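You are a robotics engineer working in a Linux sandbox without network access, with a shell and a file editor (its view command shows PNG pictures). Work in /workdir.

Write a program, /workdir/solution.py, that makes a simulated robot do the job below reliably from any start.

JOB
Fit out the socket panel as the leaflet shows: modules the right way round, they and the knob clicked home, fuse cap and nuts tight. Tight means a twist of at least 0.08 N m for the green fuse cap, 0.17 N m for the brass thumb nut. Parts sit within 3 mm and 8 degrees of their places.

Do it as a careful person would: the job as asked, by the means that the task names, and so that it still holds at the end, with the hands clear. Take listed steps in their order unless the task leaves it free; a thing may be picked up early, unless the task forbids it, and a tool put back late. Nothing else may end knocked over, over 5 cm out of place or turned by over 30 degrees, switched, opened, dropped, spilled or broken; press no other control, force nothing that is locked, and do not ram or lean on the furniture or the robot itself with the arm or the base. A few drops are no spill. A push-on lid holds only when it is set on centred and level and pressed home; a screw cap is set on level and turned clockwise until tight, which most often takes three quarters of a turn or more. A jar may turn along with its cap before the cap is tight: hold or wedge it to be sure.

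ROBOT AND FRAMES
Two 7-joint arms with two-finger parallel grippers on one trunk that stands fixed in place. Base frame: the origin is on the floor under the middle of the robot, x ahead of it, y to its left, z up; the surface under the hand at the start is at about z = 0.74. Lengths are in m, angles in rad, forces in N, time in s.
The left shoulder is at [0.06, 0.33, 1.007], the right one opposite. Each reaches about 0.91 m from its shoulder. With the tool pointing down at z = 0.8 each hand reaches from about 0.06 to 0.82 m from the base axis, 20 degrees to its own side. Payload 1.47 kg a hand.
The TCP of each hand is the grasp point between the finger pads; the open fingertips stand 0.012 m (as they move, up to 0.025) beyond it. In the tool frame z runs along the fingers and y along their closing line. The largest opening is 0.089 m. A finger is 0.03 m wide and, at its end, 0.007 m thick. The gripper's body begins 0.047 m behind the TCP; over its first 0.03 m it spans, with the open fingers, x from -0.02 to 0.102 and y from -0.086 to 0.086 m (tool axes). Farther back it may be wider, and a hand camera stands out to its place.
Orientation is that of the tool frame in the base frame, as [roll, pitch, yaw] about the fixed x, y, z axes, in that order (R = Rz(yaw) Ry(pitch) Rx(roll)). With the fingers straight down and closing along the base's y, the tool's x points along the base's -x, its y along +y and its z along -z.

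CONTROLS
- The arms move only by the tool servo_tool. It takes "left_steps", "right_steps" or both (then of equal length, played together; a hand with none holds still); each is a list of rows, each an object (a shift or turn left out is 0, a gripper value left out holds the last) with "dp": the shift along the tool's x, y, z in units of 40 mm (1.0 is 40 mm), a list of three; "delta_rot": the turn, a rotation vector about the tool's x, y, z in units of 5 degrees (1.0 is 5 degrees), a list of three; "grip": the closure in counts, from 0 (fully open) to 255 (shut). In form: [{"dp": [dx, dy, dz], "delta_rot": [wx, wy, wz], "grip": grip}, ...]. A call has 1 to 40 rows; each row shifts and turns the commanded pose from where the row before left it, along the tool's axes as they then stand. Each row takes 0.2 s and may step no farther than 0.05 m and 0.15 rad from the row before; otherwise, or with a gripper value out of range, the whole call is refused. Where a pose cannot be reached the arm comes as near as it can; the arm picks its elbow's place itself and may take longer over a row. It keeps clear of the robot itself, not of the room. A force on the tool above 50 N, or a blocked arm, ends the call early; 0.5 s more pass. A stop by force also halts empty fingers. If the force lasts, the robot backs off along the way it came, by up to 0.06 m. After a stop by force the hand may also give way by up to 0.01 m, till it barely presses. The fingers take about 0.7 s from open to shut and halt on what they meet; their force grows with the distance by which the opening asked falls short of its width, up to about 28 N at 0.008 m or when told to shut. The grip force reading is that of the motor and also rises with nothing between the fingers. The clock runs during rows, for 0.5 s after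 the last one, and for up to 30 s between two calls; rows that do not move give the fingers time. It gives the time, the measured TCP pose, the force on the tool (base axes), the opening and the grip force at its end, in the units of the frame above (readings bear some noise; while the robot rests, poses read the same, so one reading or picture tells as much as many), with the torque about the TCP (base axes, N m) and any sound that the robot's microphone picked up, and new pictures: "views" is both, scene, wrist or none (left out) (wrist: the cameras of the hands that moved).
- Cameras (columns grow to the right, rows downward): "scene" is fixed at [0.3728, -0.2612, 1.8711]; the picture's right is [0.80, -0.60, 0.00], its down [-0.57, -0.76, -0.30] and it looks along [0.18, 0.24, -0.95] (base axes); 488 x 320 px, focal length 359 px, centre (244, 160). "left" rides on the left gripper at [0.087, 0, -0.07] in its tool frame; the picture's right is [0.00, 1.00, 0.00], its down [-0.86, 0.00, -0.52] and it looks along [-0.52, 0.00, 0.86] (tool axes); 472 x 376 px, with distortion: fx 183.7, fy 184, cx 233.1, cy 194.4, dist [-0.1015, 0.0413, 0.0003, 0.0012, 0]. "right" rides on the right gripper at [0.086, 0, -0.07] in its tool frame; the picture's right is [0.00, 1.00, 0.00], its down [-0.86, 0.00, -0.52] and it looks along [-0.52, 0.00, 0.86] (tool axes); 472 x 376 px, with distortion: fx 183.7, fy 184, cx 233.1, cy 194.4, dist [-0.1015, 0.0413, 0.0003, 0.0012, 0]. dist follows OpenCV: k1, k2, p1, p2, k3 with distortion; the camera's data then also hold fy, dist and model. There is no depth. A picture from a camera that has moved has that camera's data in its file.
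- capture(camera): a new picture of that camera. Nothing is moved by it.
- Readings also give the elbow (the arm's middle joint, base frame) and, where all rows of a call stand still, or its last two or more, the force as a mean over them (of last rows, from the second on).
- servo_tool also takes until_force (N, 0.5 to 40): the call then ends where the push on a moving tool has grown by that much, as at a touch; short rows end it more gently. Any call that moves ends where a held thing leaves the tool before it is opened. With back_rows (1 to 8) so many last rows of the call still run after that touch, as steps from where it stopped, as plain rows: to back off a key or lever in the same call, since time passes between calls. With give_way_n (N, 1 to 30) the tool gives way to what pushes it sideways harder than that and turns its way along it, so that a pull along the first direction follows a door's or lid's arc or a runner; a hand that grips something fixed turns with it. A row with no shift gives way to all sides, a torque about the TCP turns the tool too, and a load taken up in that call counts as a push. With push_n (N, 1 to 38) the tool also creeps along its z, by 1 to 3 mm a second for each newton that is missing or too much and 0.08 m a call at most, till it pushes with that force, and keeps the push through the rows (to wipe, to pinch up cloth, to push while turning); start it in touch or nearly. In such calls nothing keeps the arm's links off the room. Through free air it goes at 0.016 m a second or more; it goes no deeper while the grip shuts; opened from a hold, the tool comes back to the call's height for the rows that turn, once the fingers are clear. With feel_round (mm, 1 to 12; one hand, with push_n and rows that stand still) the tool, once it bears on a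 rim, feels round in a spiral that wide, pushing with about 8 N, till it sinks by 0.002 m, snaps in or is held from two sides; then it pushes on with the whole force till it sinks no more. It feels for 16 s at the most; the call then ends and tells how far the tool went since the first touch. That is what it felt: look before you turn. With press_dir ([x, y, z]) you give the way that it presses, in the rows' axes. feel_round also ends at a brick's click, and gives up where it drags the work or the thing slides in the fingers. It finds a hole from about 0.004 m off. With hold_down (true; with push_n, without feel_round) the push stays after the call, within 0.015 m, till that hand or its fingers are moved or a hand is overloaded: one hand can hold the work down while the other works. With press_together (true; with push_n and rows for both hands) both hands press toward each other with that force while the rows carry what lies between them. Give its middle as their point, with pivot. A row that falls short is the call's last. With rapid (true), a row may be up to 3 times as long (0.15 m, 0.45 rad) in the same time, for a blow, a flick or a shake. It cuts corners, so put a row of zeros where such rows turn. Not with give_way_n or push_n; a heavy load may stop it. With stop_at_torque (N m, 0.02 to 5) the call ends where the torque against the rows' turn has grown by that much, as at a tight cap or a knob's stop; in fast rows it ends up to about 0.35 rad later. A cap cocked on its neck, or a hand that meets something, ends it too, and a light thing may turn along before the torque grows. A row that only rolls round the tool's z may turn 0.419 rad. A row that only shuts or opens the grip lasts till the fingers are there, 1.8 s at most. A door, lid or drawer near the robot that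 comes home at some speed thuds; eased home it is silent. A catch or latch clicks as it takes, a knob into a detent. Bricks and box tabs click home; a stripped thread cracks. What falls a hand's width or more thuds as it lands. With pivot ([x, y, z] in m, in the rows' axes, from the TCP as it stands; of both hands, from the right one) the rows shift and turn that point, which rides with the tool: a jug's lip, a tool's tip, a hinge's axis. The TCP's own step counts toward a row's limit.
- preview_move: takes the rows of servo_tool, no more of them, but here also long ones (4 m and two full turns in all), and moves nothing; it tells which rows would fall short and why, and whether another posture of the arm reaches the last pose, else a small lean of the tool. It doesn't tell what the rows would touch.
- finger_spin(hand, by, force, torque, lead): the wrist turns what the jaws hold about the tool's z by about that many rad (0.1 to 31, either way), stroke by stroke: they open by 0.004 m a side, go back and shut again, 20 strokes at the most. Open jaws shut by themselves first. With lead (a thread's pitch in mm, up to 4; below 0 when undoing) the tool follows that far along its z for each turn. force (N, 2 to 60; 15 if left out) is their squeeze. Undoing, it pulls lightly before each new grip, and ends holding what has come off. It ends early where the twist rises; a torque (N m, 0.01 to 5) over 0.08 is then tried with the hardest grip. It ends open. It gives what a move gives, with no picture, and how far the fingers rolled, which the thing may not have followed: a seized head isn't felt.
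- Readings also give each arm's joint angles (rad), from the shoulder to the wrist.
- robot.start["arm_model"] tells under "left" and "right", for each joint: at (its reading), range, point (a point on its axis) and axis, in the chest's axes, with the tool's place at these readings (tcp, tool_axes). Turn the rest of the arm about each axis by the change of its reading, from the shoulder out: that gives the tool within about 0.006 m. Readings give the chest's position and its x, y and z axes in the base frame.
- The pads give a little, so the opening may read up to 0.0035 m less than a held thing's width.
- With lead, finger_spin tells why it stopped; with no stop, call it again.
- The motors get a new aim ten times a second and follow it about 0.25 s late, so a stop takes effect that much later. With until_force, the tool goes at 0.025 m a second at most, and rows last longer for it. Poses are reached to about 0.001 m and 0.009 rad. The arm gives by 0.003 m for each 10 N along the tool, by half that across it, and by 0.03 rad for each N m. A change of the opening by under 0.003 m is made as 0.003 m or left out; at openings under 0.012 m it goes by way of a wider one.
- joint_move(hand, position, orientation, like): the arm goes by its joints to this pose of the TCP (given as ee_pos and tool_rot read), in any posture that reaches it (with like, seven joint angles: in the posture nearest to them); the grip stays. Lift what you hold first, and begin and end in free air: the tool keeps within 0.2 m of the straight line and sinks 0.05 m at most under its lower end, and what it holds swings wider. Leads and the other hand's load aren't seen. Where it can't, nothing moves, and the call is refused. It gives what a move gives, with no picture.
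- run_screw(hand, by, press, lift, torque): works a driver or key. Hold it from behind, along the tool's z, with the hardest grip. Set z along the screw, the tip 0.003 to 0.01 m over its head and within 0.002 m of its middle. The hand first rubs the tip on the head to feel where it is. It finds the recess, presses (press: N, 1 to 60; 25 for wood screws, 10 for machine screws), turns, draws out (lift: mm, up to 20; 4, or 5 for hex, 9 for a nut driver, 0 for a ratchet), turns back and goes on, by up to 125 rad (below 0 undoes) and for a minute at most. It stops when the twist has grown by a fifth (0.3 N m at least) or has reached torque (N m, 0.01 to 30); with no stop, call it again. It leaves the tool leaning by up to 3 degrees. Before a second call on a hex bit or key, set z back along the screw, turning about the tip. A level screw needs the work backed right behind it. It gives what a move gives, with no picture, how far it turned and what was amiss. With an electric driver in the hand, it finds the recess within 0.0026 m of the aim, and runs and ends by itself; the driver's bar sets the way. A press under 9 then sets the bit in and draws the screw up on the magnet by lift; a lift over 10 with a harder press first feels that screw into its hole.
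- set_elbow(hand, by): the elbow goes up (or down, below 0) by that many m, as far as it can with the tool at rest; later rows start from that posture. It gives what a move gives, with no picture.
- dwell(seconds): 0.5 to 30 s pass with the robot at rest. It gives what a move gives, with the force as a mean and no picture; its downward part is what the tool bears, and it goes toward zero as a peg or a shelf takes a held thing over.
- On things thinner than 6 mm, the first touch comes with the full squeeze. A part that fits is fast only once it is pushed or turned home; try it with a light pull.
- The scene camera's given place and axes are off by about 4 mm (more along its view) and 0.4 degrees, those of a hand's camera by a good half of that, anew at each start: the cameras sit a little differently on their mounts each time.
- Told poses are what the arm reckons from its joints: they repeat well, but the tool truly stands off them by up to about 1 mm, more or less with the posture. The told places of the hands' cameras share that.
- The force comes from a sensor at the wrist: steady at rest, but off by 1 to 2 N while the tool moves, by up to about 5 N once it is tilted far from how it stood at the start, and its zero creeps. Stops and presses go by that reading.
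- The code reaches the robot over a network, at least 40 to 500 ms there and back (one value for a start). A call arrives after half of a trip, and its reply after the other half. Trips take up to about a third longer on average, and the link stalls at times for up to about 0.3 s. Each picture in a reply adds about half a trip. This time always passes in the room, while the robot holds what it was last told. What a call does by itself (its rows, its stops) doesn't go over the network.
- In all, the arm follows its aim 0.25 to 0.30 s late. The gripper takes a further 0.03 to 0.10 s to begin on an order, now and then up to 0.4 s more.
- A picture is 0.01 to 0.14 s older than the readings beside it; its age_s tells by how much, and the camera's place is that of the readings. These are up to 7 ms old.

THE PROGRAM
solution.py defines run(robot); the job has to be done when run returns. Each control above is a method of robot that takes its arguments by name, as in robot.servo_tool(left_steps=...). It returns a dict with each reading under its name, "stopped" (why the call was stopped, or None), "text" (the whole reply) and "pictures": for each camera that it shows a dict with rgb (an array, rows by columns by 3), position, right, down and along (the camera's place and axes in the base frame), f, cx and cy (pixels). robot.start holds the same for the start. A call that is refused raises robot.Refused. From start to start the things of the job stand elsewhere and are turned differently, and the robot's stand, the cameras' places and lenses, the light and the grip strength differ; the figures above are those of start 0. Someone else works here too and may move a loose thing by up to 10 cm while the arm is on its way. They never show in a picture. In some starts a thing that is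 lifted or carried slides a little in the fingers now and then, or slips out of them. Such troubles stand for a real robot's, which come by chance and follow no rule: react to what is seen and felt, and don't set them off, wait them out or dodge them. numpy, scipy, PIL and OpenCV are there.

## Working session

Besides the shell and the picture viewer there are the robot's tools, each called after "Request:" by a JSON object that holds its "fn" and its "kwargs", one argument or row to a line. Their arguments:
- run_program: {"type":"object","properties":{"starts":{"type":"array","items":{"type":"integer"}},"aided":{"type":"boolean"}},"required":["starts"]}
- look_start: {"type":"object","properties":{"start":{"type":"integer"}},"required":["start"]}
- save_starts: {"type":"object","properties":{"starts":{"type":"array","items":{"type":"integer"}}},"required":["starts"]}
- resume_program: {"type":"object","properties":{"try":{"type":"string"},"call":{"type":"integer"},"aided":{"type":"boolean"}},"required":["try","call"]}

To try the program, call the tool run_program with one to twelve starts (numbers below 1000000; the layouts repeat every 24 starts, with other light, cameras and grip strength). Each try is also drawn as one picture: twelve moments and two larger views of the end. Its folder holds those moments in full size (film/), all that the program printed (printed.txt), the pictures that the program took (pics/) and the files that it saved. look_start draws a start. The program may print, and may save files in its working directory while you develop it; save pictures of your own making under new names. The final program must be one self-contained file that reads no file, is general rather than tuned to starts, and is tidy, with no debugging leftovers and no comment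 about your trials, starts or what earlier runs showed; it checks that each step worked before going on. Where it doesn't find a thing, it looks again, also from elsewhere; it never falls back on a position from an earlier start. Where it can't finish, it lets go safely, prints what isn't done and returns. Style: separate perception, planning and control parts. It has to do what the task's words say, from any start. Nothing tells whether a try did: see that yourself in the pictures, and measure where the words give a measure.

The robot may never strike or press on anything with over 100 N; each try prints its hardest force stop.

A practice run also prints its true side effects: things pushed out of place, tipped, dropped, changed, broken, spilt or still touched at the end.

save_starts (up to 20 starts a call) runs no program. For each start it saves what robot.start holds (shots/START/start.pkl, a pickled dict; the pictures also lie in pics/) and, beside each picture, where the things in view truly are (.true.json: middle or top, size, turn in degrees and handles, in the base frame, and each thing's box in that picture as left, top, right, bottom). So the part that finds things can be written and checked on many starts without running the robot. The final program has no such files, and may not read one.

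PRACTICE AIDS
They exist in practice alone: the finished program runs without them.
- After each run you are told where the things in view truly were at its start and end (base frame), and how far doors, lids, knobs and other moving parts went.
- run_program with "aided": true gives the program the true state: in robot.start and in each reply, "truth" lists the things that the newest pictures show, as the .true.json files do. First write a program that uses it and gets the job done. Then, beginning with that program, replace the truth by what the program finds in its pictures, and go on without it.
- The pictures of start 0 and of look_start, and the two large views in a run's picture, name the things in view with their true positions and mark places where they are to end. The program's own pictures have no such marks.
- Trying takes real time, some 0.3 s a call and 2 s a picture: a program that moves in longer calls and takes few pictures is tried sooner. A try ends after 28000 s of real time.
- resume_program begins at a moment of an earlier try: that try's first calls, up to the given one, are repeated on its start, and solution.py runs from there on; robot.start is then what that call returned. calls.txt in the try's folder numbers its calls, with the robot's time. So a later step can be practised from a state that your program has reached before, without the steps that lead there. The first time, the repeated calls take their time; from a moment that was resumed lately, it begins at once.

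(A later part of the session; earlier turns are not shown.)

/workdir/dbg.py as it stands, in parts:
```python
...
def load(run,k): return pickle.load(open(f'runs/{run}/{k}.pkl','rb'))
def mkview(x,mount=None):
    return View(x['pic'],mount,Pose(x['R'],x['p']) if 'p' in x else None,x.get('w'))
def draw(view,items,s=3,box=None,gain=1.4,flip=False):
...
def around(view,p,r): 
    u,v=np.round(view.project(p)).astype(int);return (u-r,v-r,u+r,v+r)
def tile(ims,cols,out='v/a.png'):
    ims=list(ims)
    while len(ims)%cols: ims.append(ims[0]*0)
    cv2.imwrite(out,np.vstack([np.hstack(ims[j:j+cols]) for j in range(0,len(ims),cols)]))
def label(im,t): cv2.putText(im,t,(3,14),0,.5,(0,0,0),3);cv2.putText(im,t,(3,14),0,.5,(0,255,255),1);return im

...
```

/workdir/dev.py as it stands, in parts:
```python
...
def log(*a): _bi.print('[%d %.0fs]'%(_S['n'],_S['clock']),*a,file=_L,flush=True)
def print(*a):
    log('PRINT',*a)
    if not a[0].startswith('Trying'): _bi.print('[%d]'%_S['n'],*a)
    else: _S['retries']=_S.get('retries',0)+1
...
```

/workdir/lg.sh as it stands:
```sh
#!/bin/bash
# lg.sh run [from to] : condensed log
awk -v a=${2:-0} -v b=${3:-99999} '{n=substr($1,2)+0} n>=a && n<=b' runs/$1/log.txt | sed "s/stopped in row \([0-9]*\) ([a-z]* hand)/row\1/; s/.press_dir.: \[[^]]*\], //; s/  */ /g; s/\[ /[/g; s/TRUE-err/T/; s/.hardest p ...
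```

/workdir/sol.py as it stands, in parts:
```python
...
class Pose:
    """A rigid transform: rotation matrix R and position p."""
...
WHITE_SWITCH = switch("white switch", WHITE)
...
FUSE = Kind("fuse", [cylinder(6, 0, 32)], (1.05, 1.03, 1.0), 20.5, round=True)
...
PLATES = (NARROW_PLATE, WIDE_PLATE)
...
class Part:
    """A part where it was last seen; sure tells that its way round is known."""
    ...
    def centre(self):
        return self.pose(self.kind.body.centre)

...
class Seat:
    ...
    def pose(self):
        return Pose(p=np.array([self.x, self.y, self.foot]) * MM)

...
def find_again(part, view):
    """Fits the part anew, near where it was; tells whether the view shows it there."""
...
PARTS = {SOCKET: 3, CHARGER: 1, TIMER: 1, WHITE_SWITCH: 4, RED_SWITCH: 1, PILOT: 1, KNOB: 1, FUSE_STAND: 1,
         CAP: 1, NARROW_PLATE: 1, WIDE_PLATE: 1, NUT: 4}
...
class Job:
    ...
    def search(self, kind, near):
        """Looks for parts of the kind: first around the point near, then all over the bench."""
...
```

```bash
cd /workdir && ./lg.sh 015_start1 360 470 | grep -v " view \|uf:" | cut -c1-170 | head -50
```

```text
363 HELD 0.56 tool d [-0.6 -0.1 -0. ] r [0. 0. -0.] T [-1.1 -0.3 -2.6] yaw -135.0 tilt 90 foot 0.77
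367 PLAN left (403.1 0.2 776.3 tw-45 ln-0) w22/36 -> (402.7 -0.0 776.3 tw-45 ln-0) relay 2.10
371 AGAIN True 0.72/0.90 d[0.4 0.7 -0. ] r[-0.0, 0.0, 0.05] T [-0.6 0.9 -2.5] yaw -135.0 tilt 90 foot 0.74
379 HELD 0.60 tool d [-0.1 -0.4 0. ] r [-0. -0. -0.] T [-0.6 0.9 -2.6] yaw -135.0 tilt 90 foot 0.77
383 PLAN right (403.5 -0.4 776.1 tw45 ln-0) w32/46 -> (402.7 0.0 776.1 tw45 ln-0) relay 2.10
386 AGAIN True 0.63/0.91 d[-0.7 0.5 -0. ] r[0.0, -0.0, -0.38] T [-1.2 1.1 -2.5] yaw -135.0 tilt 90 foot 0.74
394 HELD 0.54 tool d [-0.6 -0.1 -0. ] r [0. 0. -0.] T [-1.2 -0.5 -2.5] yaw -135.0 tilt 90 foot 0.77
398 PLAN left (403.1 0.7 776.3 tw-45 ln-0) w22/36 -> (402.7 -0.0 776.3 tw-45 ln-0) relay 2.10
402 AGAIN True 0.70/0.89 d[0.1 0.8 -0. ] r[-0.0, -0.0, -0.14] T [-0.8 0.5 -2.5] yaw -135.0 tilt 90 foot 0.74
410 HELD 0.62 tool d [-0.2 -0.2 0. ] r [-0. -0. -0.] T [-1.3 0.2 -3. ] yaw -135.0 tilt 90 foot 0.77
414 PLAN right (403.3 -0.3 776.1 tw45 ln-0) w32/46 -> (402.7 0.0 776.1 tw45 ln-0) relay 2.10
417 AGAIN True 0.62/0.92 d[0.1 0.1 0. ] r[0.0, -0.0, -0.5] T [-1.6 0.8 -2.4] yaw -135.0 tilt 90 foot 0.74
425 HELD 0.52 tool d [-0.6 -0.2 -0. ] r [-0. 0. -0.] T [-0.6 -0.1 -2.5] yaw -135.0 tilt 90 foot 0.77
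429 PLAN left (403.3 0.6 776.3 tw-45 ln-0) w22/36 -> (402.7 -0.0 776.3 tw-45 ln-0) relay 2.10
433 AGAIN True 0.71/0.91 d[0.4 0.4 -0. ] r[0.0, -0.0, 0.14] T [-1.4 1. -2.5] yaw -135.0 tilt 90 foot 0.74
441 HELD 0.52 tool d [-0.8 -0.4 0. ] r [-0. -0. -0.] T [-1.4 0.7 -2. ] yaw -134.0 tilt 90 foot 0.77
445 PLAN right (403.3 -0.2 776.1 tw45 ln-0) w32/46 -> (402.7 0.0 776.1 tw45 ln-0) relay 2.10
448 AGAIN True 0.64/0.91 d[0.2 0.1 0. ] r[0.0, -0.0, -0.16] T [-1.5 0.9 -2.4] yaw -135.0 tilt 90 foot 0.74
456 HELD 0.52 tool d [-1.1 -0.1 -0. ] r [0. -0. -0.] T [-1. 0.4 -2.4] yaw -135.0 tilt 90 foot 0.77
460 PLAN left (403.4 0.2 776.3 tw-45 ln-0) w22/36 -> (402.7 -0.0 776.3 tw-45 ln-0) relay 2.10
464 AGAIN True 0.68/0.92 d[0.5 1.3 -0. ] r[-0.0, -0.0, 0.42] T [-1. 1.4 -2.5] yaw -135.0 tilt 90 foot 0.74
```

```bash
cd /workdir && ./lg.sh 015_start2 140 200 | grep -v " view " | cut -c1-170; grep -n "50 N\|force" runs/015_start2/log.txt | grep -v until_force | cut -c1-250 | head
```

```text
142 AGAIN True 0.55/0.75 d[0.3 0.5 0. ] r[-0.0, 0.0, -0.35] T [0.8 1. -0. ] yaw 48.0 tilt 90 foot 0.74
144 l 7 {uf: 5} p [543.1 200. 770. ] F [0.2 0.5 -0.5] w45.6 
150 HELD 0.45 tool d [-1. 0.2 0. ] r [0. 0. 0.] T [0.1 -0. 0.7] yaw -105.0 tilt 0 foot 0.769
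152 l 8 {uf: 3} p [398. -17.7 767.8] F [-1.1 -1.2 2.3] w31.9 [row6: TOUCH]
154 PLAN right (403.0 0.3 784.3 tw-15 ln-0) w22/36 -> (529.5 -165.4 798.3 tw0 ln0) SEATS 0.02
158 AGAIN True 0.53/0.52 d[-0.1 0.5 0. ] r[-0.0, -0.0, -0.55] T [-0.1 0.8 0.5] yaw -105.0 tilt 0 foot 0.74
160 r 6 {uf: 5} p [403.4 0.6 785. ] F [0.2 0.2 0. ] w36.0 
162 PRINT Trying again: the fingers did not close on the white switch as planned.
163 PLAN right (402.9 0.8 784.1 tw74 ln0) w32/46 -> (529.5 -165.4 798.1 tw90 ln-0) SEATS 0.03
166 AGAIN False 0.17/0.23 d[0. 0. 0.] r[0.0, 0.0, 0.0] 
169 SEARCHED white switch [(0.60, array([682.3, 295.2, 751. ])), (0.54, array([479.4, 304.6, 751. ])), (0.59, array([387.5, 50.7, 755.5]))]
169 PRINT Trying again: the white switch is not where it was.
170 PLAN right (387.5 50.7 784.3 tw-20 ln-0) w22/36 -> (529.5 -165.4 798.3 tw0 ln0) SEATS 0.03
173 AGAIN True 0.44/0.46 d[-4.2 1.4 -0. ] r[0.0, 0.0, 0.25] T [-4.7 2.2 0.4] yaw -110.0 tilt 0 foot 0.74
173 ORIENT False [-0.9 0.3 0. ] [-0. 0. -1.]
173 PRINT Trying again: the white switch lies another way round.
177 AGAIN True 0.55/0.67 d[5.1 -2.1 -0. ] r[0.0, -0.0, -0.36] T [-1.6 0.8 -1. ] yaw -110.0 tilt 0 foot 0.74
177 ORIENT True [-0. -0. 1.] [0.9 -0.3 0. ]
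177 PLAN right (388.0 50.2 784.1 tw70 ln-0) w32/46 -> (529.5 -165.4 798.1 tw90 ln-0) SEATS 0.03
180 AGAIN True 0.53/0.47 d[-0.6 -0.7 -0. ] r[-0.0, 0.0, -1.11] T [-0.6 -0.5 0.5] yaw -110.0 tilt 0 foot 0.74
182 r 6 {uf: 5} p [387.8 49.6 784.2] F [0.3 0. 0. ] w46.8 
188 HELD 0.55 tool d [-0.1 -0. 0. ] r [0. -0. 0.] T [-0.1 -0.6 -0.1] yaw -90.0 tilt 0 foot 0.786
188 PANEL [-0.1 -0.1 0. ] 0.04
190 r 13 {uf: 4} p [529.4 -165.5 812.9] F [0.4 0. -0.1] w31.9 [row6: TOUCH]
190 OFFERED d[0. -0.4 14.6] r[-0.11, -0.09, -0.08]
191 r 5 {push_n: 10, feel_round: 4} p [529.8 -165.2 802.3] F [0.4 -0.3 -0.6] w31.9 [the right went: [0.0006, 0.0004, -0.0055], row5: SANK]
192 r 13 {push_n: 38, gw: 2} p [529.3 -165.7 795.9] F [0.3 -0.8 35.1] w31.9 [heard: snap]
193 r 8 {push_n: 1, gw: 1} p [529.1 -165.8 796. ] F [3.3 1.3 0.4] w31.9 
195 ===== the white switch at -28 mm in the narrow row real 316
199 AGAIN True 0.57/0.89 d[0. 0.3 -0. ] r[0.0, 0.0, 0.66] T [-0.5 0.9 -0. ] yaw 81.0 tilt 90 foot 0.74
199 ORIENT True [0.1 1. 0. ] [1. -0.1 0. ]
199 PLAN left (480.9 315.6 770.0 tw82 ln-18) w32/46 -> (398.0 -18.4 766.4 tw75 ln72) relay 1.55
561:[355 614s]     servo l 13 {'press_dir': [0.0, 0.0016, 1.0], 'push_n': 38, 'give_way_n': 2} p [530.9   4.3 795.1] F [ 1.6 -0.4 -0.6] w18.0 q [ 35  32   0 104   0  44   5] ['heard: snap', 'stopped in row 8 (left hand): the force on the tool passed 
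```

```bash
cd /workdir && ./lg.sh 015_start1 300 352 | grep -v "uf:" | cut -c1-170 | head -40;  ./lg.sh 015_start1 185 225 | grep -v "uf:" | cut -c1-170 | head -40
```

```text
301 view 48 left
301 AGAIN True 0.67/0.76 d[0.2 0.4 0. ] r[-0.0, -0.0, 0.42] T [0.4 1.2 -0. ] yaw -172.0 tilt 90 foot 0.74
301 ORIENT False [-1. -0.2 -0. ] [-0.2 1. 0. ]
303 view 49 left
303 AGAIN True 0.64/0.92 d[0.6 -0.1 -0. ] r[-0.0, 0.0, -0.04] T [-0.4 -1.3 -0. ] yaw -172.0 tilt 90 foot 0.74
303 ORIENT False [-1. -0.2 -0. ] [-0.2 1. -0. ]
305 view 50 left
305 AGAIN True 0.66/0.94 d[-0.3 -0.5 -0. ] r[0.0, -0.0, -0.34] T [-0.9 -1.6 -0. ] yaw -172.0 tilt 90 foot 0.74
305 ORIENT False [-1. -0.2 -0. ] [-0.2 1. -0. ]
307 view 51 left
307 AGAIN True 0.64/0.92 d[0.7 0. -0. ] r[-0.0, 0.0, -0.52] T [-0. -1.3 -0. ] yaw -172.0 tilt 90 foot 0.74
307 ORIENT False [0.1 -1. 0. ] [-1. -0.1 -0. ]
307 PLAN left (671.6 201.1 770.0 tw-82 ln-18) w32/41 -> (397.8 -18.4 766.4 tw75 ln72) relay 1.36
311 view 52 left
311 AGAIN True 0.67/0.84 d[-0.8 -0.4 0. ] r[0.0, 0.0, 0.1] T [1.5 -3.3 -0. ] yaw -172.0 tilt 90 foot 0.74
316 REFUSED joint_move it found no way there; nothing moved [68. 53. -3. 70. -40. 116. 143.]
320 view 53 left
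320 HELD 0.42 tool d [-0.7 -0.3 -0. ] r [-0. -0. -0.] T [-1.1 -0.3 1.4] yaw -105.0 tilt 89 foot 0.768
328 view 54 right
328 AGAIN True 0.69/0.52 d[-1. 1.3 0. ] r[0.0, -0.0, 0.31] T [-2. 0.4 1.5] yaw -105.0 tilt 90 foot 0.74
328 ORIENT False [1. -0.3 0. ] [-0. -0. 1.]
332 view 55 left
332 AGAIN True 0.72/0.43 d[1. -0.9 -0. ] r[0.0, -0.0, 0.21] T [0.4 -0.8 -0. ] yaw -105.0 tilt 90 foot 0.74
332 ORIENT False [-1. 0.3 -0. ] [-0. -0. 1.]
335 view 56 right
335 AGAIN True 0.71/0.87 d[0.5 0.4 -0. ] r[0.0, 0.0, 0.28] T [-3.4 0.8 -0. ] yaw -105.0 tilt 90 foot 0.74
335 ORIENT False [0. 0. -1.] [-1. 0.3 -0. ]
335 PLAN left (402.3 1.3 776.3 tw-15 ln-0) w22/36 -> (402.7 -0.0 776.3 tw-45 ln-0) relay 2.10
339 view 57 left
339 AGAIN True 0.68/0.90 d[-0.1 -0.4 -0. ] r[-0.0, -0.0, -0.47] T [-1.9 -0.1 -2.5] yaw -105.0 tilt 90 foot 0.74
347 view 58 left
347 HELD 0.58 tool d [-0. -0.1 0. ] r [-0. -0. -0.] T [-1.3 1. -2.8] yaw -135.0 tilt 90 foot 0.77
351 PLAN right (403.4 -0.5 776.1 tw45 ln-0) w32/46 -> (402.7 0.0 776.1 tw45 ln-0) relay 2.10
185 l 5 {push_n: 10, feel_round: 4} p [530.2 -59.2 802.9] F [-0.2 0.1 0.9] w32.0 [the left went: [0.0013, -0.0001, -0.0055], row5: SANK]
186 l 13 {push_n: 38, gw: 2} p [529.3 -59.1 795.6] F [-0.5 0. 35.6] w32.0 [heard: snap]
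187 l 8 {push_n: 1, gw: 1} p [529.2 -59.1 795.7] F [3.2 -2.2 1. ] w32.0 
189 ===== the white switch at 28 mm in the narrow row real 293
192 view 31 left
192 AGAIN True 0.56/0.63 d[0.3 -0.9 -0. ] r[0.0, -0.0, 0.68] T [0.6 -0.8 -0. ] yaw -106.0 tilt 90 foot 0.74
192 ORIENT True [0.1 -1. -0. ] [-1. -0.1 -0. ]
192 PLAN left (585.3 372.8 770.0 tw-85 ln-18) w32/46 -> (397.8 -18.4 766.4 tw75 ln72) relay 1.26
195 view 32 left
195 AGAIN True 0.54/0.52 d[0.2 -1.6 0. ] r[0.0, 0.0, -0.1] T [0.6 -1.8 -0. ] yaw -106.0 tilt 90 foot 0.74
200 REFUSED joint_move it found no way there; nothing moved [68. 53. -3. 70. -40. 116. 143.]
204 view 33 left
204 HELD 0.43 tool d [-0.4 0.2 0. ] r [-0. -0. 0.] T [-0.4 -1.2 1.2] yaw -105.0 tilt 0 foot 0.769
208 PLAN left (402.5 0.1 784.3 tw-15 ln0) w22/36 -> (529.2 -1.4 798.3 tw0 ln-0) SEATS 0.02
213 view 34 left
213 AGAIN True 0.48/0.33 d[3.8 -0.6 -0. ] r[0.0, 0.0, -1.27] T [4.3 -1.5 0.4] yaw -105.0 tilt 0 foot 0.74
213 ORIENT False [-1. 0.3 0. ] [0. 0. 1.]
213 PRINT Trying again: the white switch lies another way round.
218 view 35 right
218 AGAIN True 0.59/0.53 d[-2.8 1.7 0. ] r[-0.0, 0.0, 1.14] T [-0.6 0.4 -1. ] yaw -105.0 tilt 0 foot 0.74
218 ORIENT True [0. 0. 1.] [1. -0.3 -0. ]
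218 PLAN right (402.8 0.8 784.1 tw74 ln-0) w32/46 -> (529.2 -1.4 798.1 tw90 ln0) SEATS 0.03
221 view 36 right
221 AGAIN True 0.54/0.41 d[-0.8 0.4 0. ] r[-0.0, -0.0, -1.53] T [0. 0.2 0.5] yaw -105.0 tilt 0 foot 0.74
```

```bash
cd /workdir && ALL=1 ./lg.sh 015_start2 160 163 | cut -c1-170; ./lg.sh 015_start2 350 357 | cut -c1-250;  ./lg.sh 015_start2 470 632 | grep -v " view " | cut -c1-170
```

```text
160 r 6 {uf: 5} p [403.4 0.6 785. ] F [0.2 0.2 0. ] w36.0 
161 r 1 p [403.4 0.6 785.1] F [0.2 0.1 0. ] w0.0 
162 r 1 p [403.4 0.6 785.1] F [0.3 0.2 -0.1] w36.0 
162 PRINT Trying again: the fingers did not close on the white switch as planned.
163 r 2 p [402.6 0.8 815. ] F [0.3 0. -0.1] w36.0 
163 PLAN right (402.9 0.8 784.1 tw74 ln0) w32/46 -> (529.5 -165.4 798.1 tw90 ln-0) SEATS 0.03
352 view 55 left
352 HELD 0.51 tool d [-0.1 -0. 0. ] r [-0. -0. -0.] T [0.1 0.2 -0.2] yaw 160.0 tilt 0 foot 0.786
352 PANEL [-0.3 0.1 -0. ] 0.03
354 l 13 {uf: 4} p [529.6 5.5 808.3] F [0.8 0. -0.9] w18.0 [row8: TOUCH]
354 OFFERED d[0.3 -0. 10.5] r[0.08, -0.05, 0.01]
355 l 13 {push_n: 38, gw: 2} p [530.9 4.3 795.1] F [1.6 -0.4 -0.6] w18.0 [heard: snap, row8: the force on the tool passed its limit at 50 N (the readings are from after the stop)]
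356 l 8 {push_n: 1, gw: 1} p [530.9 4.3 795.1] F [1.2 0. 0.4] w18.0 
470 l 7 {uf: 5} p [854.3 181.1 777.5] F [0.2 0.2 0.9] w38.9 
476 HELD 0.55 tool d [-0.5 -0.4 0. ] r [-0. -0. -0.] T [0. 0.1 -0.6] yaw -151.0 tilt 0 foot 0.77
478 l 8 {uf: 3} p [404.6 6.3 777. ] F [0.5 0.7 -0.4] w24.7 [row7: TOUCH]
480 PLAN left (403.2 -0.3 777.3 tw-45 ln0) w25/39 -> (596.3 62.7 816.3 tw-30 ln-0) SEATS 0.02
483 AGAIN True 0.63/0.86 d[0.4 0.1 -0. ] r[0.0, 0.0, 0.0] T [0.6 -0.2 -0.3] yaw -151.0 tilt 0 foot 0.74
485 l 6 {uf: 5} p [403.5 -0.3 776.8] F [0.6 -0.1 0.2] w39.6 
491 HELD 0.37 tool d [0. -0.1 0. ] r [-0. -0. -0.] T [0.7 -0.2 -0.4] yaw -136.0 tilt 0 foot 0.818
491 PANEL [-0.3 0.3 -0. ] 0.40
493 l 16 {uf: 4} p [596.5 62.4 832.3] F [0.4 0.1 0.5] w24.7 [row10: TOUCH]
493 OFFERED d[0.4 -0.3 15.2] r[-0.08, 0.05, -0.13]
494 l 5 {push_n: 10, feel_round: 4} p [597.9 65.4 831.8] F [0.4 0.6 7.8] w24.7 [the left went: [0.0009, 0.0034, -0.0004]]
499 HELD 0.38 tool d [-1.9 -0. -0. ] r [0. 0. 0.] T [-0.9 0.9 -0.3] yaw -136.0 tilt 1 foot 0.818
499 PANEL [-0.5 0.1 -0. ] 0.45
501 l 16 {uf: 4} p [597.6 60.9 831.8] F [0.8 0. 0.6] w24.7 [row10: TOUCH]
501 OFFERED d[0. -0.7 14.7] r[0.18, -0.1, -0.0]
502 l 5 {push_n: 10, feel_round: 4} p [598.1 60.4 831.4] F [0.2 -0.6 8.5] w24.7 [the left went: [-0.0003, -0.0002, -0.0003]]
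507 HELD 0.34 tool d [-1. 0. -0.] r [0. 0. 0.] T [-1.2 0.9 -1. ] yaw -136.0 tilt 1 foot 0.818
507 PANEL [-0.6 0.2 -0. ] 0.45
509 l 16 {uf: 4} p [598.9 61.2 831.6] F [0.6 0.5 0.7] w24.7 [row10: TOUCH]
509 OFFERED d[0.6 -0. 14.5] r[0.08, 0.09, 0.05]
510 l 5 {push_n: 10, feel_round: 4} p [600.2 61.6 831.4] F [0.3 2.5 8.5] w24.5 [the left went: [0.0009, 0.0008, -0.0002]]
511 PRINT Trying again: the fuse cap at 142 mm in the wide row did not go in.
515 HELD 0.53 tool d [-0.1 -0. -0. ] r [0. 0. 0.] T [-1.6 1.3 -3. ] yaw -150.0 tilt 1 foot 0.773
517 l 8 {uf: 3} p [405.6 -2.9 775.1] F [0.7 0.6 0.4] w24.7 [row8: TOUCH]
523 SEARCHED fuse cap [(0.59, array([405.4, -2.2, 753.8]))]
523 PLAN left (405.4 -2.2 777.3 tw-45 ln0) w25/39 -> (596.3 62.7 816.3 tw0 ln-0) SEATS 0.02
527 AGAIN True 0.64/0.82 d[0.4 -0.4 -0. ] r[0.0, 0.0, 0.0] T [0.8 -0.6 -0.3] yaw -150.0 tilt 0 foot 0.74
529 l 6 {uf: 5} p [405.9 -3.2 777.7] F [0.8 0.2 0.2] w39.6 
535 HELD 0.38 tool d [-0.3 0. 0. ] r [-0. -0. -0.] T [1.2 -0.4 -0.2] yaw -105.0 tilt 0 foot 0.818
535 PANEL [-0.7 0.1 -0. ] 0.45
537 l 16 {uf: 4} p [596.8 62.5 831.7] F [0.7 0.7 0.4] w24.7 [row10: TOUCH]
537 OFFERED d[0.7 -0.2 15.3] r[0.02, 0.11, 0.02]
538 l 5 {push_n: 10, feel_round: 4} p [596.6 57.3 825.2] F [0.4 0.7 1.5] w24.7 [the left went: [-0.0006, -0.005, -0.0064], row5: SANK]
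543 HELD 0.39 tool d [-0.1 -0. 0. ] r [-0. -0. -0.] T [0.3 -0.3 -0.6] yaw -105.0 tilt 1 foot 0.818
543 PANEL [-0.3 0.2 -0. ] 0.48
545 l 16 {uf: 4} p [597.1 62.7 822.2] F [0.8 0.8 1. ] w24.7 [row13: TOUCH]
545 OFFERED d[0.5 -0.2 5.8] r[0.09, -0.23, 0.11]
546 finge l 0 {by: 25, lead: 2, torque: 0.13} p [596.5 63.3 816.9] F [0.7 0.5 0. ] w37.2 [fingers rolled: 18.483, strokes: 8, stopped: the twist at the wrist rose to the 
547 ===== the narrow plate at 0 mm in the narrow row real 996
547 PLAN right (700.5 -79.7 776.6 tw90 ln-0) w46/60 -> (529.4 -79.9 794.6 tw90 ln0) SEATS 0.08
551 AGAIN True 0.83/0.71 d[-0.4 -0.3 -0. ] r[-0.0, -0.0, -0.11] T [0.1 -0.1 0. ] yaw -90.0 tilt 0 foot 0.752
553 r 3 {uf: 5} p [700.5 -80.4 776. ] F [0.8 0.1 0.4] w59.5 
556 POSTURE-DIFF [28. 19. 0. 112. -0. 49. -62.]
557 joint r 0 p [700.4 -80.3 832.6] F [0.6 0.2 0. ] w0.0 [stopped (right hand): the held thing left the tool]
557 PRINT Trying again: the right arm was stopped (right hand): the held thing left the tool.
562 SEARCHED narrow plate [(0.76, array([705.6, -79.2, 756. ]))]
562 PLAN right (705.6 -79.2 776.6 tw269 ln0) w46/60 -> (529.4 -79.9 794.6 tw-90 ln0) SEATS 0.13
566 AGAIN True 0.81/0.37 d[0.5 0.3 0. ] r[0.0, -0.0, -0.05] T [1.1 0.1 0. ] yaw -91.0 tilt 0 foot 0.752
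568 r 3 {uf: 5} p [706.3 -79.5 776.5] F [0.8 0.3 0.4] w60.0 
574 HELD 0.67 tool d [0.8 -0.5 -0.2] r [0. -0. 0.2] T [0.7 -0.3 -0.2] yaw -90.0 tilt 0 foot 0.805
574 PANEL [-0. -0. -0.] -0.04
580 r 15 {uf: 4} p [529.2 -79.7 794.7] F [0.6 0.5 0.4] w46.1 [row15: TOUCH]
580 OFFERED d[0.3 0. 0.2] r[0.14, 0.16, -0.16]
582 ===== the wide plate at 0 mm in the wide row real 1045
582 PLAN right (780.3 -79.7 782.0 tw0 ln20) w13/27 -> (402.4 -0.0 770.0 tw0 ln20) relay 1.46
585 AGAIN True 0.68/0.37 d[-0.7 -0.1 0. ] r[-0.0, -0.0, -0.29] T [0.1 0.2 0. ] yaw -90.0 tilt 0 foot 0.752
587 r 4 {uf: 5} p [780.4 -80.6 782.8] F [0.6 0.4 0.3] w27.1 
593 HELD 0.77 tool d [0.2 -0.4 -0.4] r [-0.1 0.7 0.1] T [-0.3 0.5 0.1] yaw -90.0 tilt 0 foot 0.77
595 r 8 {uf: 3} p [404.3 0.1 770.7] F [0.9 0.4 0.2] w13.2 [row7: TOUCH]
597 PLAN right (403.8 0.5 763.2 tw90 ln0) w56/70 -> (596.4 -79.8 793.2 tw90 ln0) SEATS 0.34
600 AGAIN True 0.82/0.31 d[0.2 -0.5 0. ] r[-0.0, -0.0, 0.18] T [-0. 0. 0.] yaw -90.0 tilt 0 foot 0.74
602 r 3 {uf: 5} p [404. -0.2 763.3] F [0.7 0.3 0.4] w70.1 
604 r 2 p [403.7 -0.7 793.1] F [0.9 0.3 0.2] w17.3 [row2: the held thing left the tool]
604 PRINT Trying again: the right arm was row2: the held thing left the tool.
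608 SEARCHED wide plate [(0.78, array([404.5, -0.4, 744. ]))]
608 PLAN left (404.5 -0.4 763.2 tw-89 ln0) w56/70 -> (596.4 -79.8 793.2 tw-90 ln-0) SEATS 0.36
612 AGAIN True 0.74/0.35 d[-0.4 0.2 -0. ] r[-0.0, -0.0, 0.16] T [0.1 -0.2 -0. ] yaw -89.0 tilt 0 foot 0.74
614 l 3 {uf: 5} p [403.8 -0.2 763.4] F [0.8 0.5 0. ] w70.1 
620 HELD 0.64 tool d [-0.3 -0.2 0.1] r [0.1 -0.1 0.1] T [0.1 0.4 -0. ] yaw -90.0 tilt 0 foot 0.823
620 PANEL [-0. -0.1 0. ] -0.08
626 l 23 {uf: 4} p [595.9 -80.6 797.7] F [0.8 0.6 -0.8] w55.9 [row21: TOUCH]
626 OFFERED d[-0.3 -0.4 4. ] r[0.47, 0.15, -0.13]
627 l 5 {push_n: 10, feel_round: 4} p [595.8 -80.8 795. ] F [1.2 -1.2 6.9] w55.9 [the left went: [-0.0005, -0.0003, -0.0022]]
629 ===== the thumb nut at -190 mm in the narrow row real 1141
629 PLAN right (707.6 -318.5 768.3 tw-1 ln-0) w25/39 -> (529.6 -269.9 806.3 tw0 ln-0) SEATS 0.03
```

```bash
cd /workdir && ./lg.sh 015_start2 440 465 | cut -c1-170; for s in 1 3; do ./lg.sh 015_start$s | grep -A16 "===== the wide plate\|===== the fuse at" | grep "PLAN\|OFFERED\|feel\|HELD" | cut -c1-150; done; grep -n " view " runs/015_start2/log.txt | awk '{print $1,$4,$5}' | tail -32 | tr '\n' ' '
```

```text
443 view 70 left
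443 HELD 0.56 tool d [0.6 -0.4 0. ] r [-0. -17. -0.] T [0.9 -0.4 -0.3] yaw 91.0 tilt 0 foot 0.804
443 PANEL [-0.5 0.4 -0. ] 0.35
445 l 14 {uf: 4} p [584.2 68.9 832.9] F [0.2 0.6 -0.1] w6.5 [row5: TOUCH]
445 OFFERED d[-0.1 -0.2 17.7] r[-0.01, 0.05, -0.21]
446 l 5 {push_n: 10, feel_round: 4} p [585.1 72.1 827.2] F [-1.6 -4.9 5.7] w6.7 [the left went: [0.0005, 0.0037, -0.0059]]
451 view 71 left
451 HELD 0.60 tool d [2.8 0.2 -0. ] r [-0. -10.2 -0. ] T [3.2 -2.1 0.6] yaw 105.0 tilt 15 foot 0.804
451 PANEL [-0.6 0.4 -0. ] 0.30
453 l 14 {uf: 4} p [577.9 73. 827.5] F [-0.2 0.5 -0.5] w6.0 [row5: TOUCH]
453 OFFERED d[-0.2 0.1 16.7] r[0.24, 0.27, -0.2]
454 l 5 {push_n: 10, feel_round: 4} p [571.1 75. 821.7] F [1.1 1.4 -0.3] w6.5 [the left went: [-0.0072, 0.002, -0.0062], row5: SANK]
459 view 72 left
459 HELD 0.55 tool d [0.6 -0. 0. ] r [-0. -10.1 -0. ] T [2. -0.8 -0.5] yaw 104.0 tilt 39 foot 0.806
459 PANEL [-0.7 0.3 -0. ] 0.25
461 l 14 {uf: 4} p [574.3 75. 820.4] F [-0.3 0.6 0.1] w6.0 [row7: TOUCH]
461 OFFERED d[0.2 -0. 14. ] r[-0.06, 0.02, -0.04]
462 l 5 {push_n: 10, feel_round: 4} p [571.8 76.9 802.6] F [-0.1 0.4 0.2] w6.0 [the left went: [-0.0027, 0.0021, -0.0175], row5: SANK]
464 ===== the fuse cap at 142 mm in the wide row real 719
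464 PLAN left (853.4 181.5 776.9 tw-14 ln30) w25/39 -> (404.7 6.9 776.9 tw255 ln30) relay 1.25
526 PLAN left (764.4 284.8 791.8 tw-4 ln10) w6/20 -> (592.7 113.6 817.8 tw-15 ln10) SEATS 0.06
538 HELD 0.53 tool d [2. -0.5 -0. ] r [-0. -16.6 -0. ] T [2.3 -0.6 0. ] yaw 75.0 tilt 1 foot 0.804
540 OFFERED d[-0.5 -0. 17.1] r[0.19, -0.01, -0.13]
541 l 5 {push_n: 10, feel_round: 4} p [586.3 115.2 814.6] F [0.7 -0.9 0.4] w6.0 [the left went: [0.0048, -0.0005, -0.0167], row5: SANK]
543 PLAN left (626.7 291.1 777.3 tw-1 ln0) w25/39 -> (596.0 112.7 816.3 tw-15 ln-0) SEATS 0.03
578 PLAN right (778.1 -30.0 782.5 tw0 ln30) w13/27 -> (693.8 -30.1 782.5 tw0 ln30) relay 1.62
589 HELD 0.81 tool d [-0.7 -0.4 0. ] r [-0.1 0.4 -0. ] T [-0.2 1.4 -0.2] yaw -90.0 tilt 0 foot 0.781
593 PLAN right (696.6 -32.4 777.1 tw90 ln8) w56/70 -> (596.2 -32.5 795.1 tw90 ln8) SEATS 0.40
604 HELD 0.64 tool d [0.1 0.1 -0.1] r [0. -0.1 -0.3] T [-0.3 0.5 -0.3] yaw -90.0 tilt 0 foot 0.822
610 OFFERED d[0.3 -0.8 0.1] r[-0.09, -0.05, -0.06]
321 PLAN left (774.1 361.2 791.8 tw46 ln10) w6/20 -> (591.8 263.1 817.8 tw0 ln10) SEATS 0.07
332 HELD 0.45 tool d [0. 0. 0.] r [-0. -0. -0.] T [0.1 0. 0.3] yaw 30.0 tilt 0 foot 0.804
334 OFFERED d[0.8 -0.1 0.3] r[-0.09, -0.03, -0.25]
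336 PLAN left (767.4 464.2 775.0 tw15 ln10) w25/39 -> (400.1 1.8 775.0 tw-45 ln10) relay 1.07
347 HELD 0.46 tool d [0. 0.1 0. ] r [0. -0. 0.] T [-0.4 -0.6 0.3] yaw -95.0 tilt 0 foot 0.77
387 PLAN left (774.2 109.5 782.0 tw3 ln20) w13/27 -> (401.4 -0.0 770.0 tw0 ln20) relay 1.46
398 HELD 0.75 tool d [-0.4 -0.2 0.4] r [0.2 0.4 -0.1] T [-1. 0. 0.1] yaw -90.0 tilt 0 foot 0.769
402 PLAN left (402.2 0.0 763.2 tw-90 ln-0) w56/70 -> (595.4 120.6 793.2 tw-90 ln0) SEATS 0.34
413 HELD 0.69 tool d [-0.1 0.4 -0.4] r [-0. -0. 0.1] T [-1.5 0.2 -0.2] yaw -90.0 tilt 0 foot 0.823
419 OFFERED d[-0.4 -0.5 0.4] r[-0.08, 0.35, 0.34]
736:[459 72 left 752:[468 73 left 763:[476 74 left 773:[483 75 left 784:[491 76 left 797:[499 77 left 810:[507 78 left 824:[515 79 left 835:[523 80 right 843:[527 81 left 854:[535 82 left 867:[543 83 left 883:[551 84 right 900:[562 85 left 908:[566 86 right 919:[574 87 right 937:[585 88 right 948:[593 89 right 958:[600 90 right 970:[608 91 right 978:[612 92 left 989:[620 93 left 1010:[633 94 right 1021:[641 95 right 1038:[651 96 right 1049:[659 97 right 1067:[670 98 right 1078:[678 99 right 1095:[688 100 right 1106:[696 101 right 1118:[704 102 left 1129:[712 103 left 
```

```bash
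cd /workdir && cat > sv.py <<'EOF'
# sv.py RUN id[:u,v,r] ... : tiles saved views
from dbg import *
import sys
ims=[]
for a in sys.argv[2:]:
    k,*b=a.split(':');x=load(sys.argv[1],'v%03d'%int(k));v=mkview(x,x['mount'])
    u,w,r=map(int,b[0].split(',')) if b else (236,188,150)
    ims.append(label(cv2.resize(draw(v,[],s=450/(2*r),box=(u-r,w-r,u+r,w+r),gain=170/np.percentile(v.image,85)),(450,450)),k))
tile(ims,min(3,len(ims)))
EOF
python sv.py 015_start2 70:236,170,70 76:236,150,70 83:236,150,70 93 95 103
```

```text
(no output)
```

View /workdir/v/a.png

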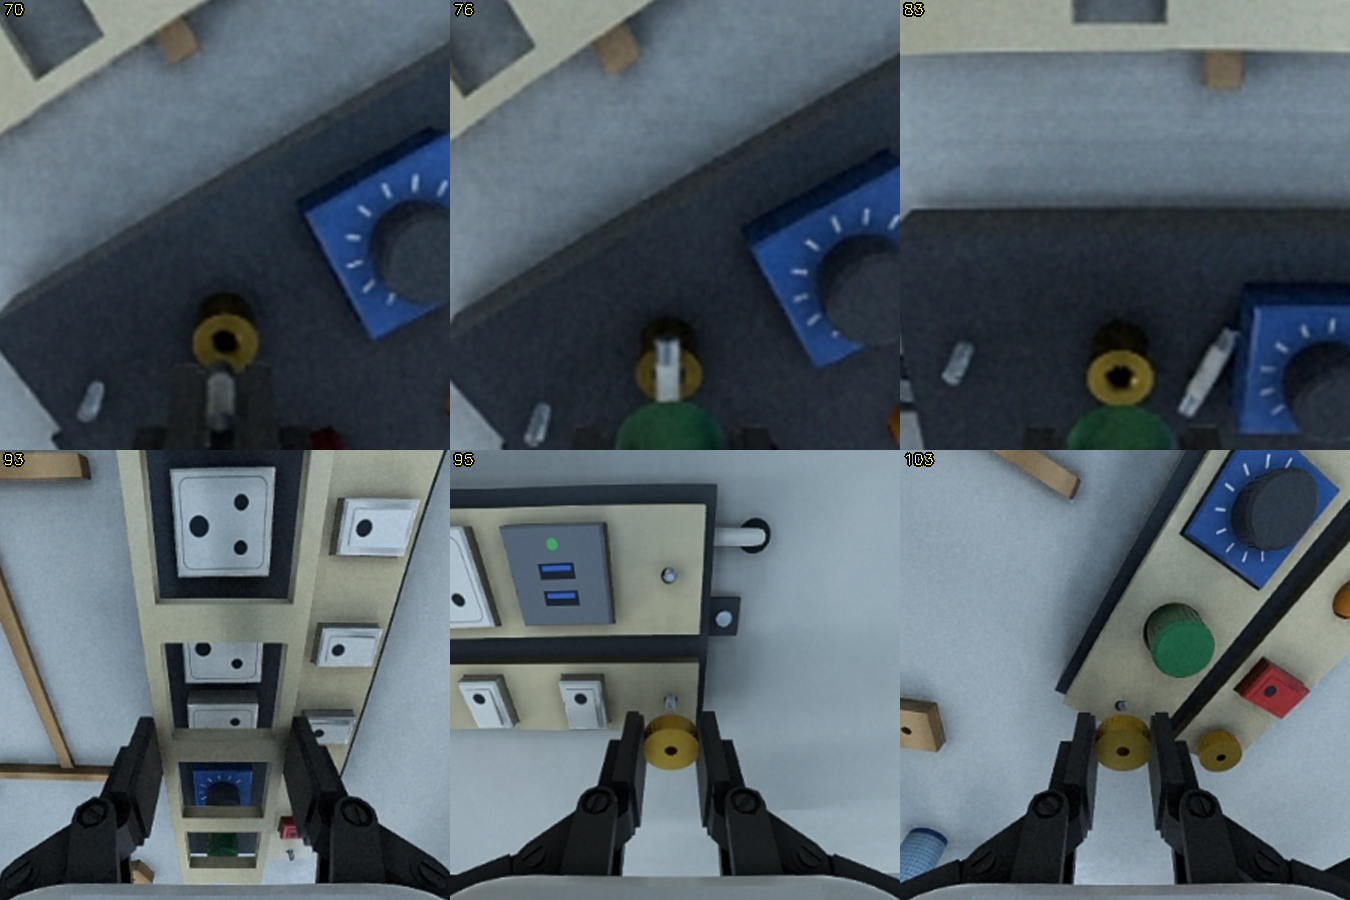

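```bash
cd /workdir && cat > t4.py <<'EOF'
from dbg import *
import sys
ims=[]
for run,k,name in (('015_start1',34,'white sw'),('015_start1',35,'white sw'),('015_start1',36,'white sw'),('015_start1',48,'red'),('015_start1',49,'red'),('015_start1',51,'red'),('015_start1',54,'red'),('015_start1',56,'red')):
    x=load(run,'v%03d'%k);v=mkview(x,x['mount'])
    P=[(n,Pose(R,p)) for n,R,p in x['loose'] if name in n];n,pose=min(P,key=lambda a:np.linalg.norm(a[1].p-x['p']))
    c=pose(WHITE_SWITCH.body.centre);im=draw(v,[(WHITE_SWITCH.shape,pose)] if k<40 else [],s=4,box=around(v,c,42),gain=170/np.percentile(v.image,85));ims.append(label(im,str(k)))
tile(ims,4)
EOF
python t4.py
```

```text
(no output)
```

View /workdir/v/a.png

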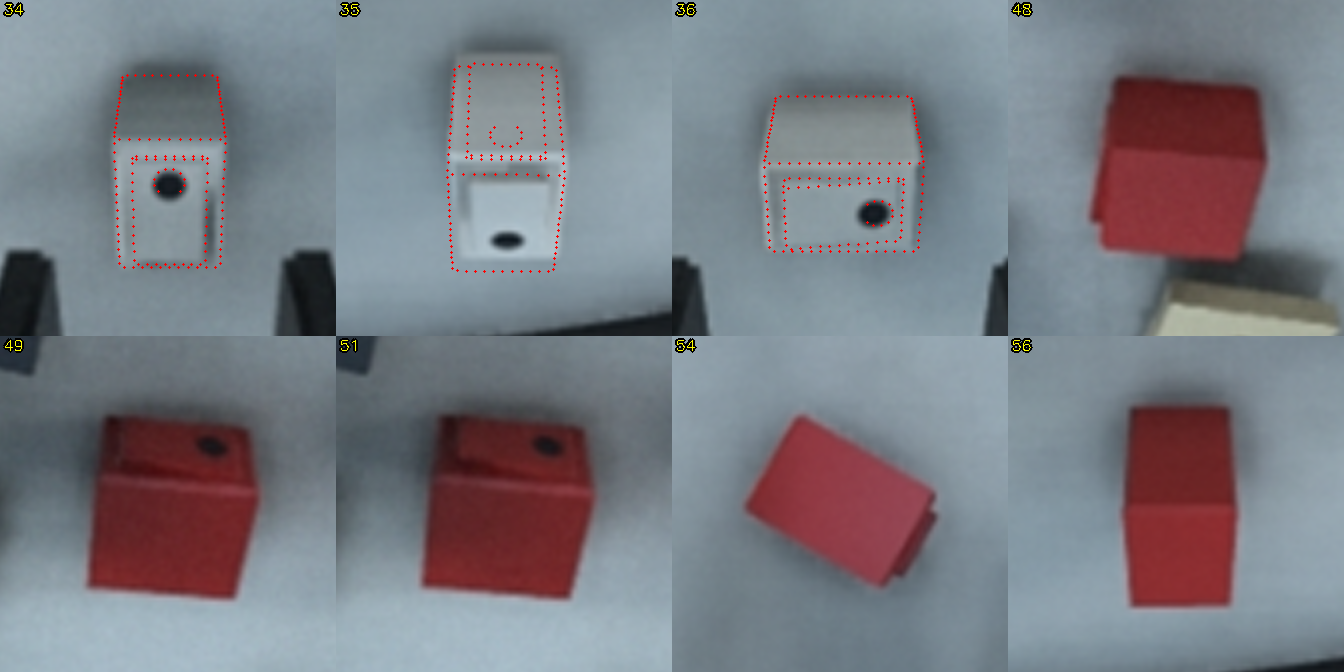

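```bash
cd /workdir && cat > tagain.py <<'EOF'
from dbg import *
import sys,re,glob,collections
KINDS={k.name:k for k in list(PARTS)+[FUSE]}
NM={'socket':'socket','charger':'charger','timer':'timer module','white switch':'white switch','red switch':'red','pilot light':'pilot','timer knob':'knob','fuse stand':'cartridge','fuse':'cartridge','fuse cap':'cap','thumb nut':'nut','narrow plate':'narrow','wide plate':'wide'}
def cases(run,tag='AGAIN'):
    L=open(f'runs/{run}/log.txt').read().split('\n')
    for i,l in enumerate(L[:-3]):
        m=re.search(r' view (\d+)',l)
        if m and tag in L[i+1] and 'ORIENT' not in L[i+2]: yield int(m.group(1))
if __name__=='__main__':
  E=collections.defaultdict(list)
  for run in sys.argv[1:]:
    for k in cases(run):
        x=load(run,'v%03d'%k);v=mkview(x,x['mount'])
        n,R,p=min(x['loose'],key=lambda a:np.linalg.norm(a[2][:2]-x['p'][:2]));kind=KINDS[n];part=Part(kind,Pose(R,p),sure=True)
        T=[t for t in x['truth'] if NM[n] in t['name'] and np.linalg.norm(np.array(t['centre'][:2])-part.centre[:2])<.008]
        if not T or kind in PLATES: continue
        ok=find_again(part,v);e=(part.pose(kind.shape.centre)-T[0]['centre'])*1000;e=x['R'].T@(e*(1,1,0))
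        E[n+('' if part.upright else ' L')].append(e[:2])
        if not ok or np.linalg.norm(e)>2.5: print(run,k,n,ok,e.round(1),part.upright)
  for n,e in E.items(): print(n,len(e),'mean',np.mean(e,0).round(1),'sd',np.std(e,0).round(1))
EOF
python tagain.py 012_start0 014_start0 015_start1 015_start2 015_start3
```

```text
012_start0 44 white switch True [ 2.8  0.5 -0.7] False
012_start0 51 white switch True [ 2.7  0.4 -0.7] False
012_start0 57 white switch True [ 2.7  0.3 -0.7] False
012_start0 59 white switch True [ 2.8  0.5 -0.8] False
012_start0 65 white switch True [ 2.7  0.8 -0.7] False
012_start0 67 white switch True [ 2.3  0.9 -0.6] False
012_start0 73 white switch True [ 2.5  0.7 -0.7] False
012_start0 77 white switch True [ 2.6  0.4 -0.7] False
012_start0 79 white switch True [ 2.7 -0.  -0.7] False
012_start0 81 white switch True [ 2.6  1.4 -0.7] False
012_start0 83 white switch True [ 2.6  0.5 -0.7] False
012_start0 85 white switch True [ 2.3  0.8 -0.6] False
012_start0 87 white switch True [ 2.8  1.3 -0.7] False
012_start0 89 white switch True [ 2.9  1.5 -0.8] False
015_start1 52 red switch True [ 3.3 -1.  -1.1] False
015_start2 44 white switch True [-6.2  3.8  0. ] True
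015_start3 32 pilot light True [3.2 0.7 1.9] False
socket 15 mean [ 0.  -0.5] sd [0.7 0.6]
charger 5 mean [ 0.7 -0.1] sd [0.5 0.4]
timer 6 mean [0.6 0. ] sd [0.7 0.5]
white switch L 81 mean [ 0.4 -0.4] sd [1.2 0.8]
white switch 18 mean [-0.8  0. ] sd [1.5 1.1]
pilot light L 9 mean [0.3 0.3] sd [1.1 0.4]
pilot light 5 mean [0. 0.] sd [0.6 0.5]
red switch 4 mean [-0.5 -0.3] sd [0.6 0.7]
timer knob 6 mean [ 1.1 -0.4] sd [0.3 0.6]
fuse cap 8 mean [0.8 0.1] sd [0.5 0.4]
fuse stand 4 mean [0.3 0.1] sd [0.4 0.5]
thumb nut 8 mean [-0.3 -0.7] sd [0.8 0.4]
red switch L 13 mean [-0.5 -0.8] sd [1.3 0.9]
```

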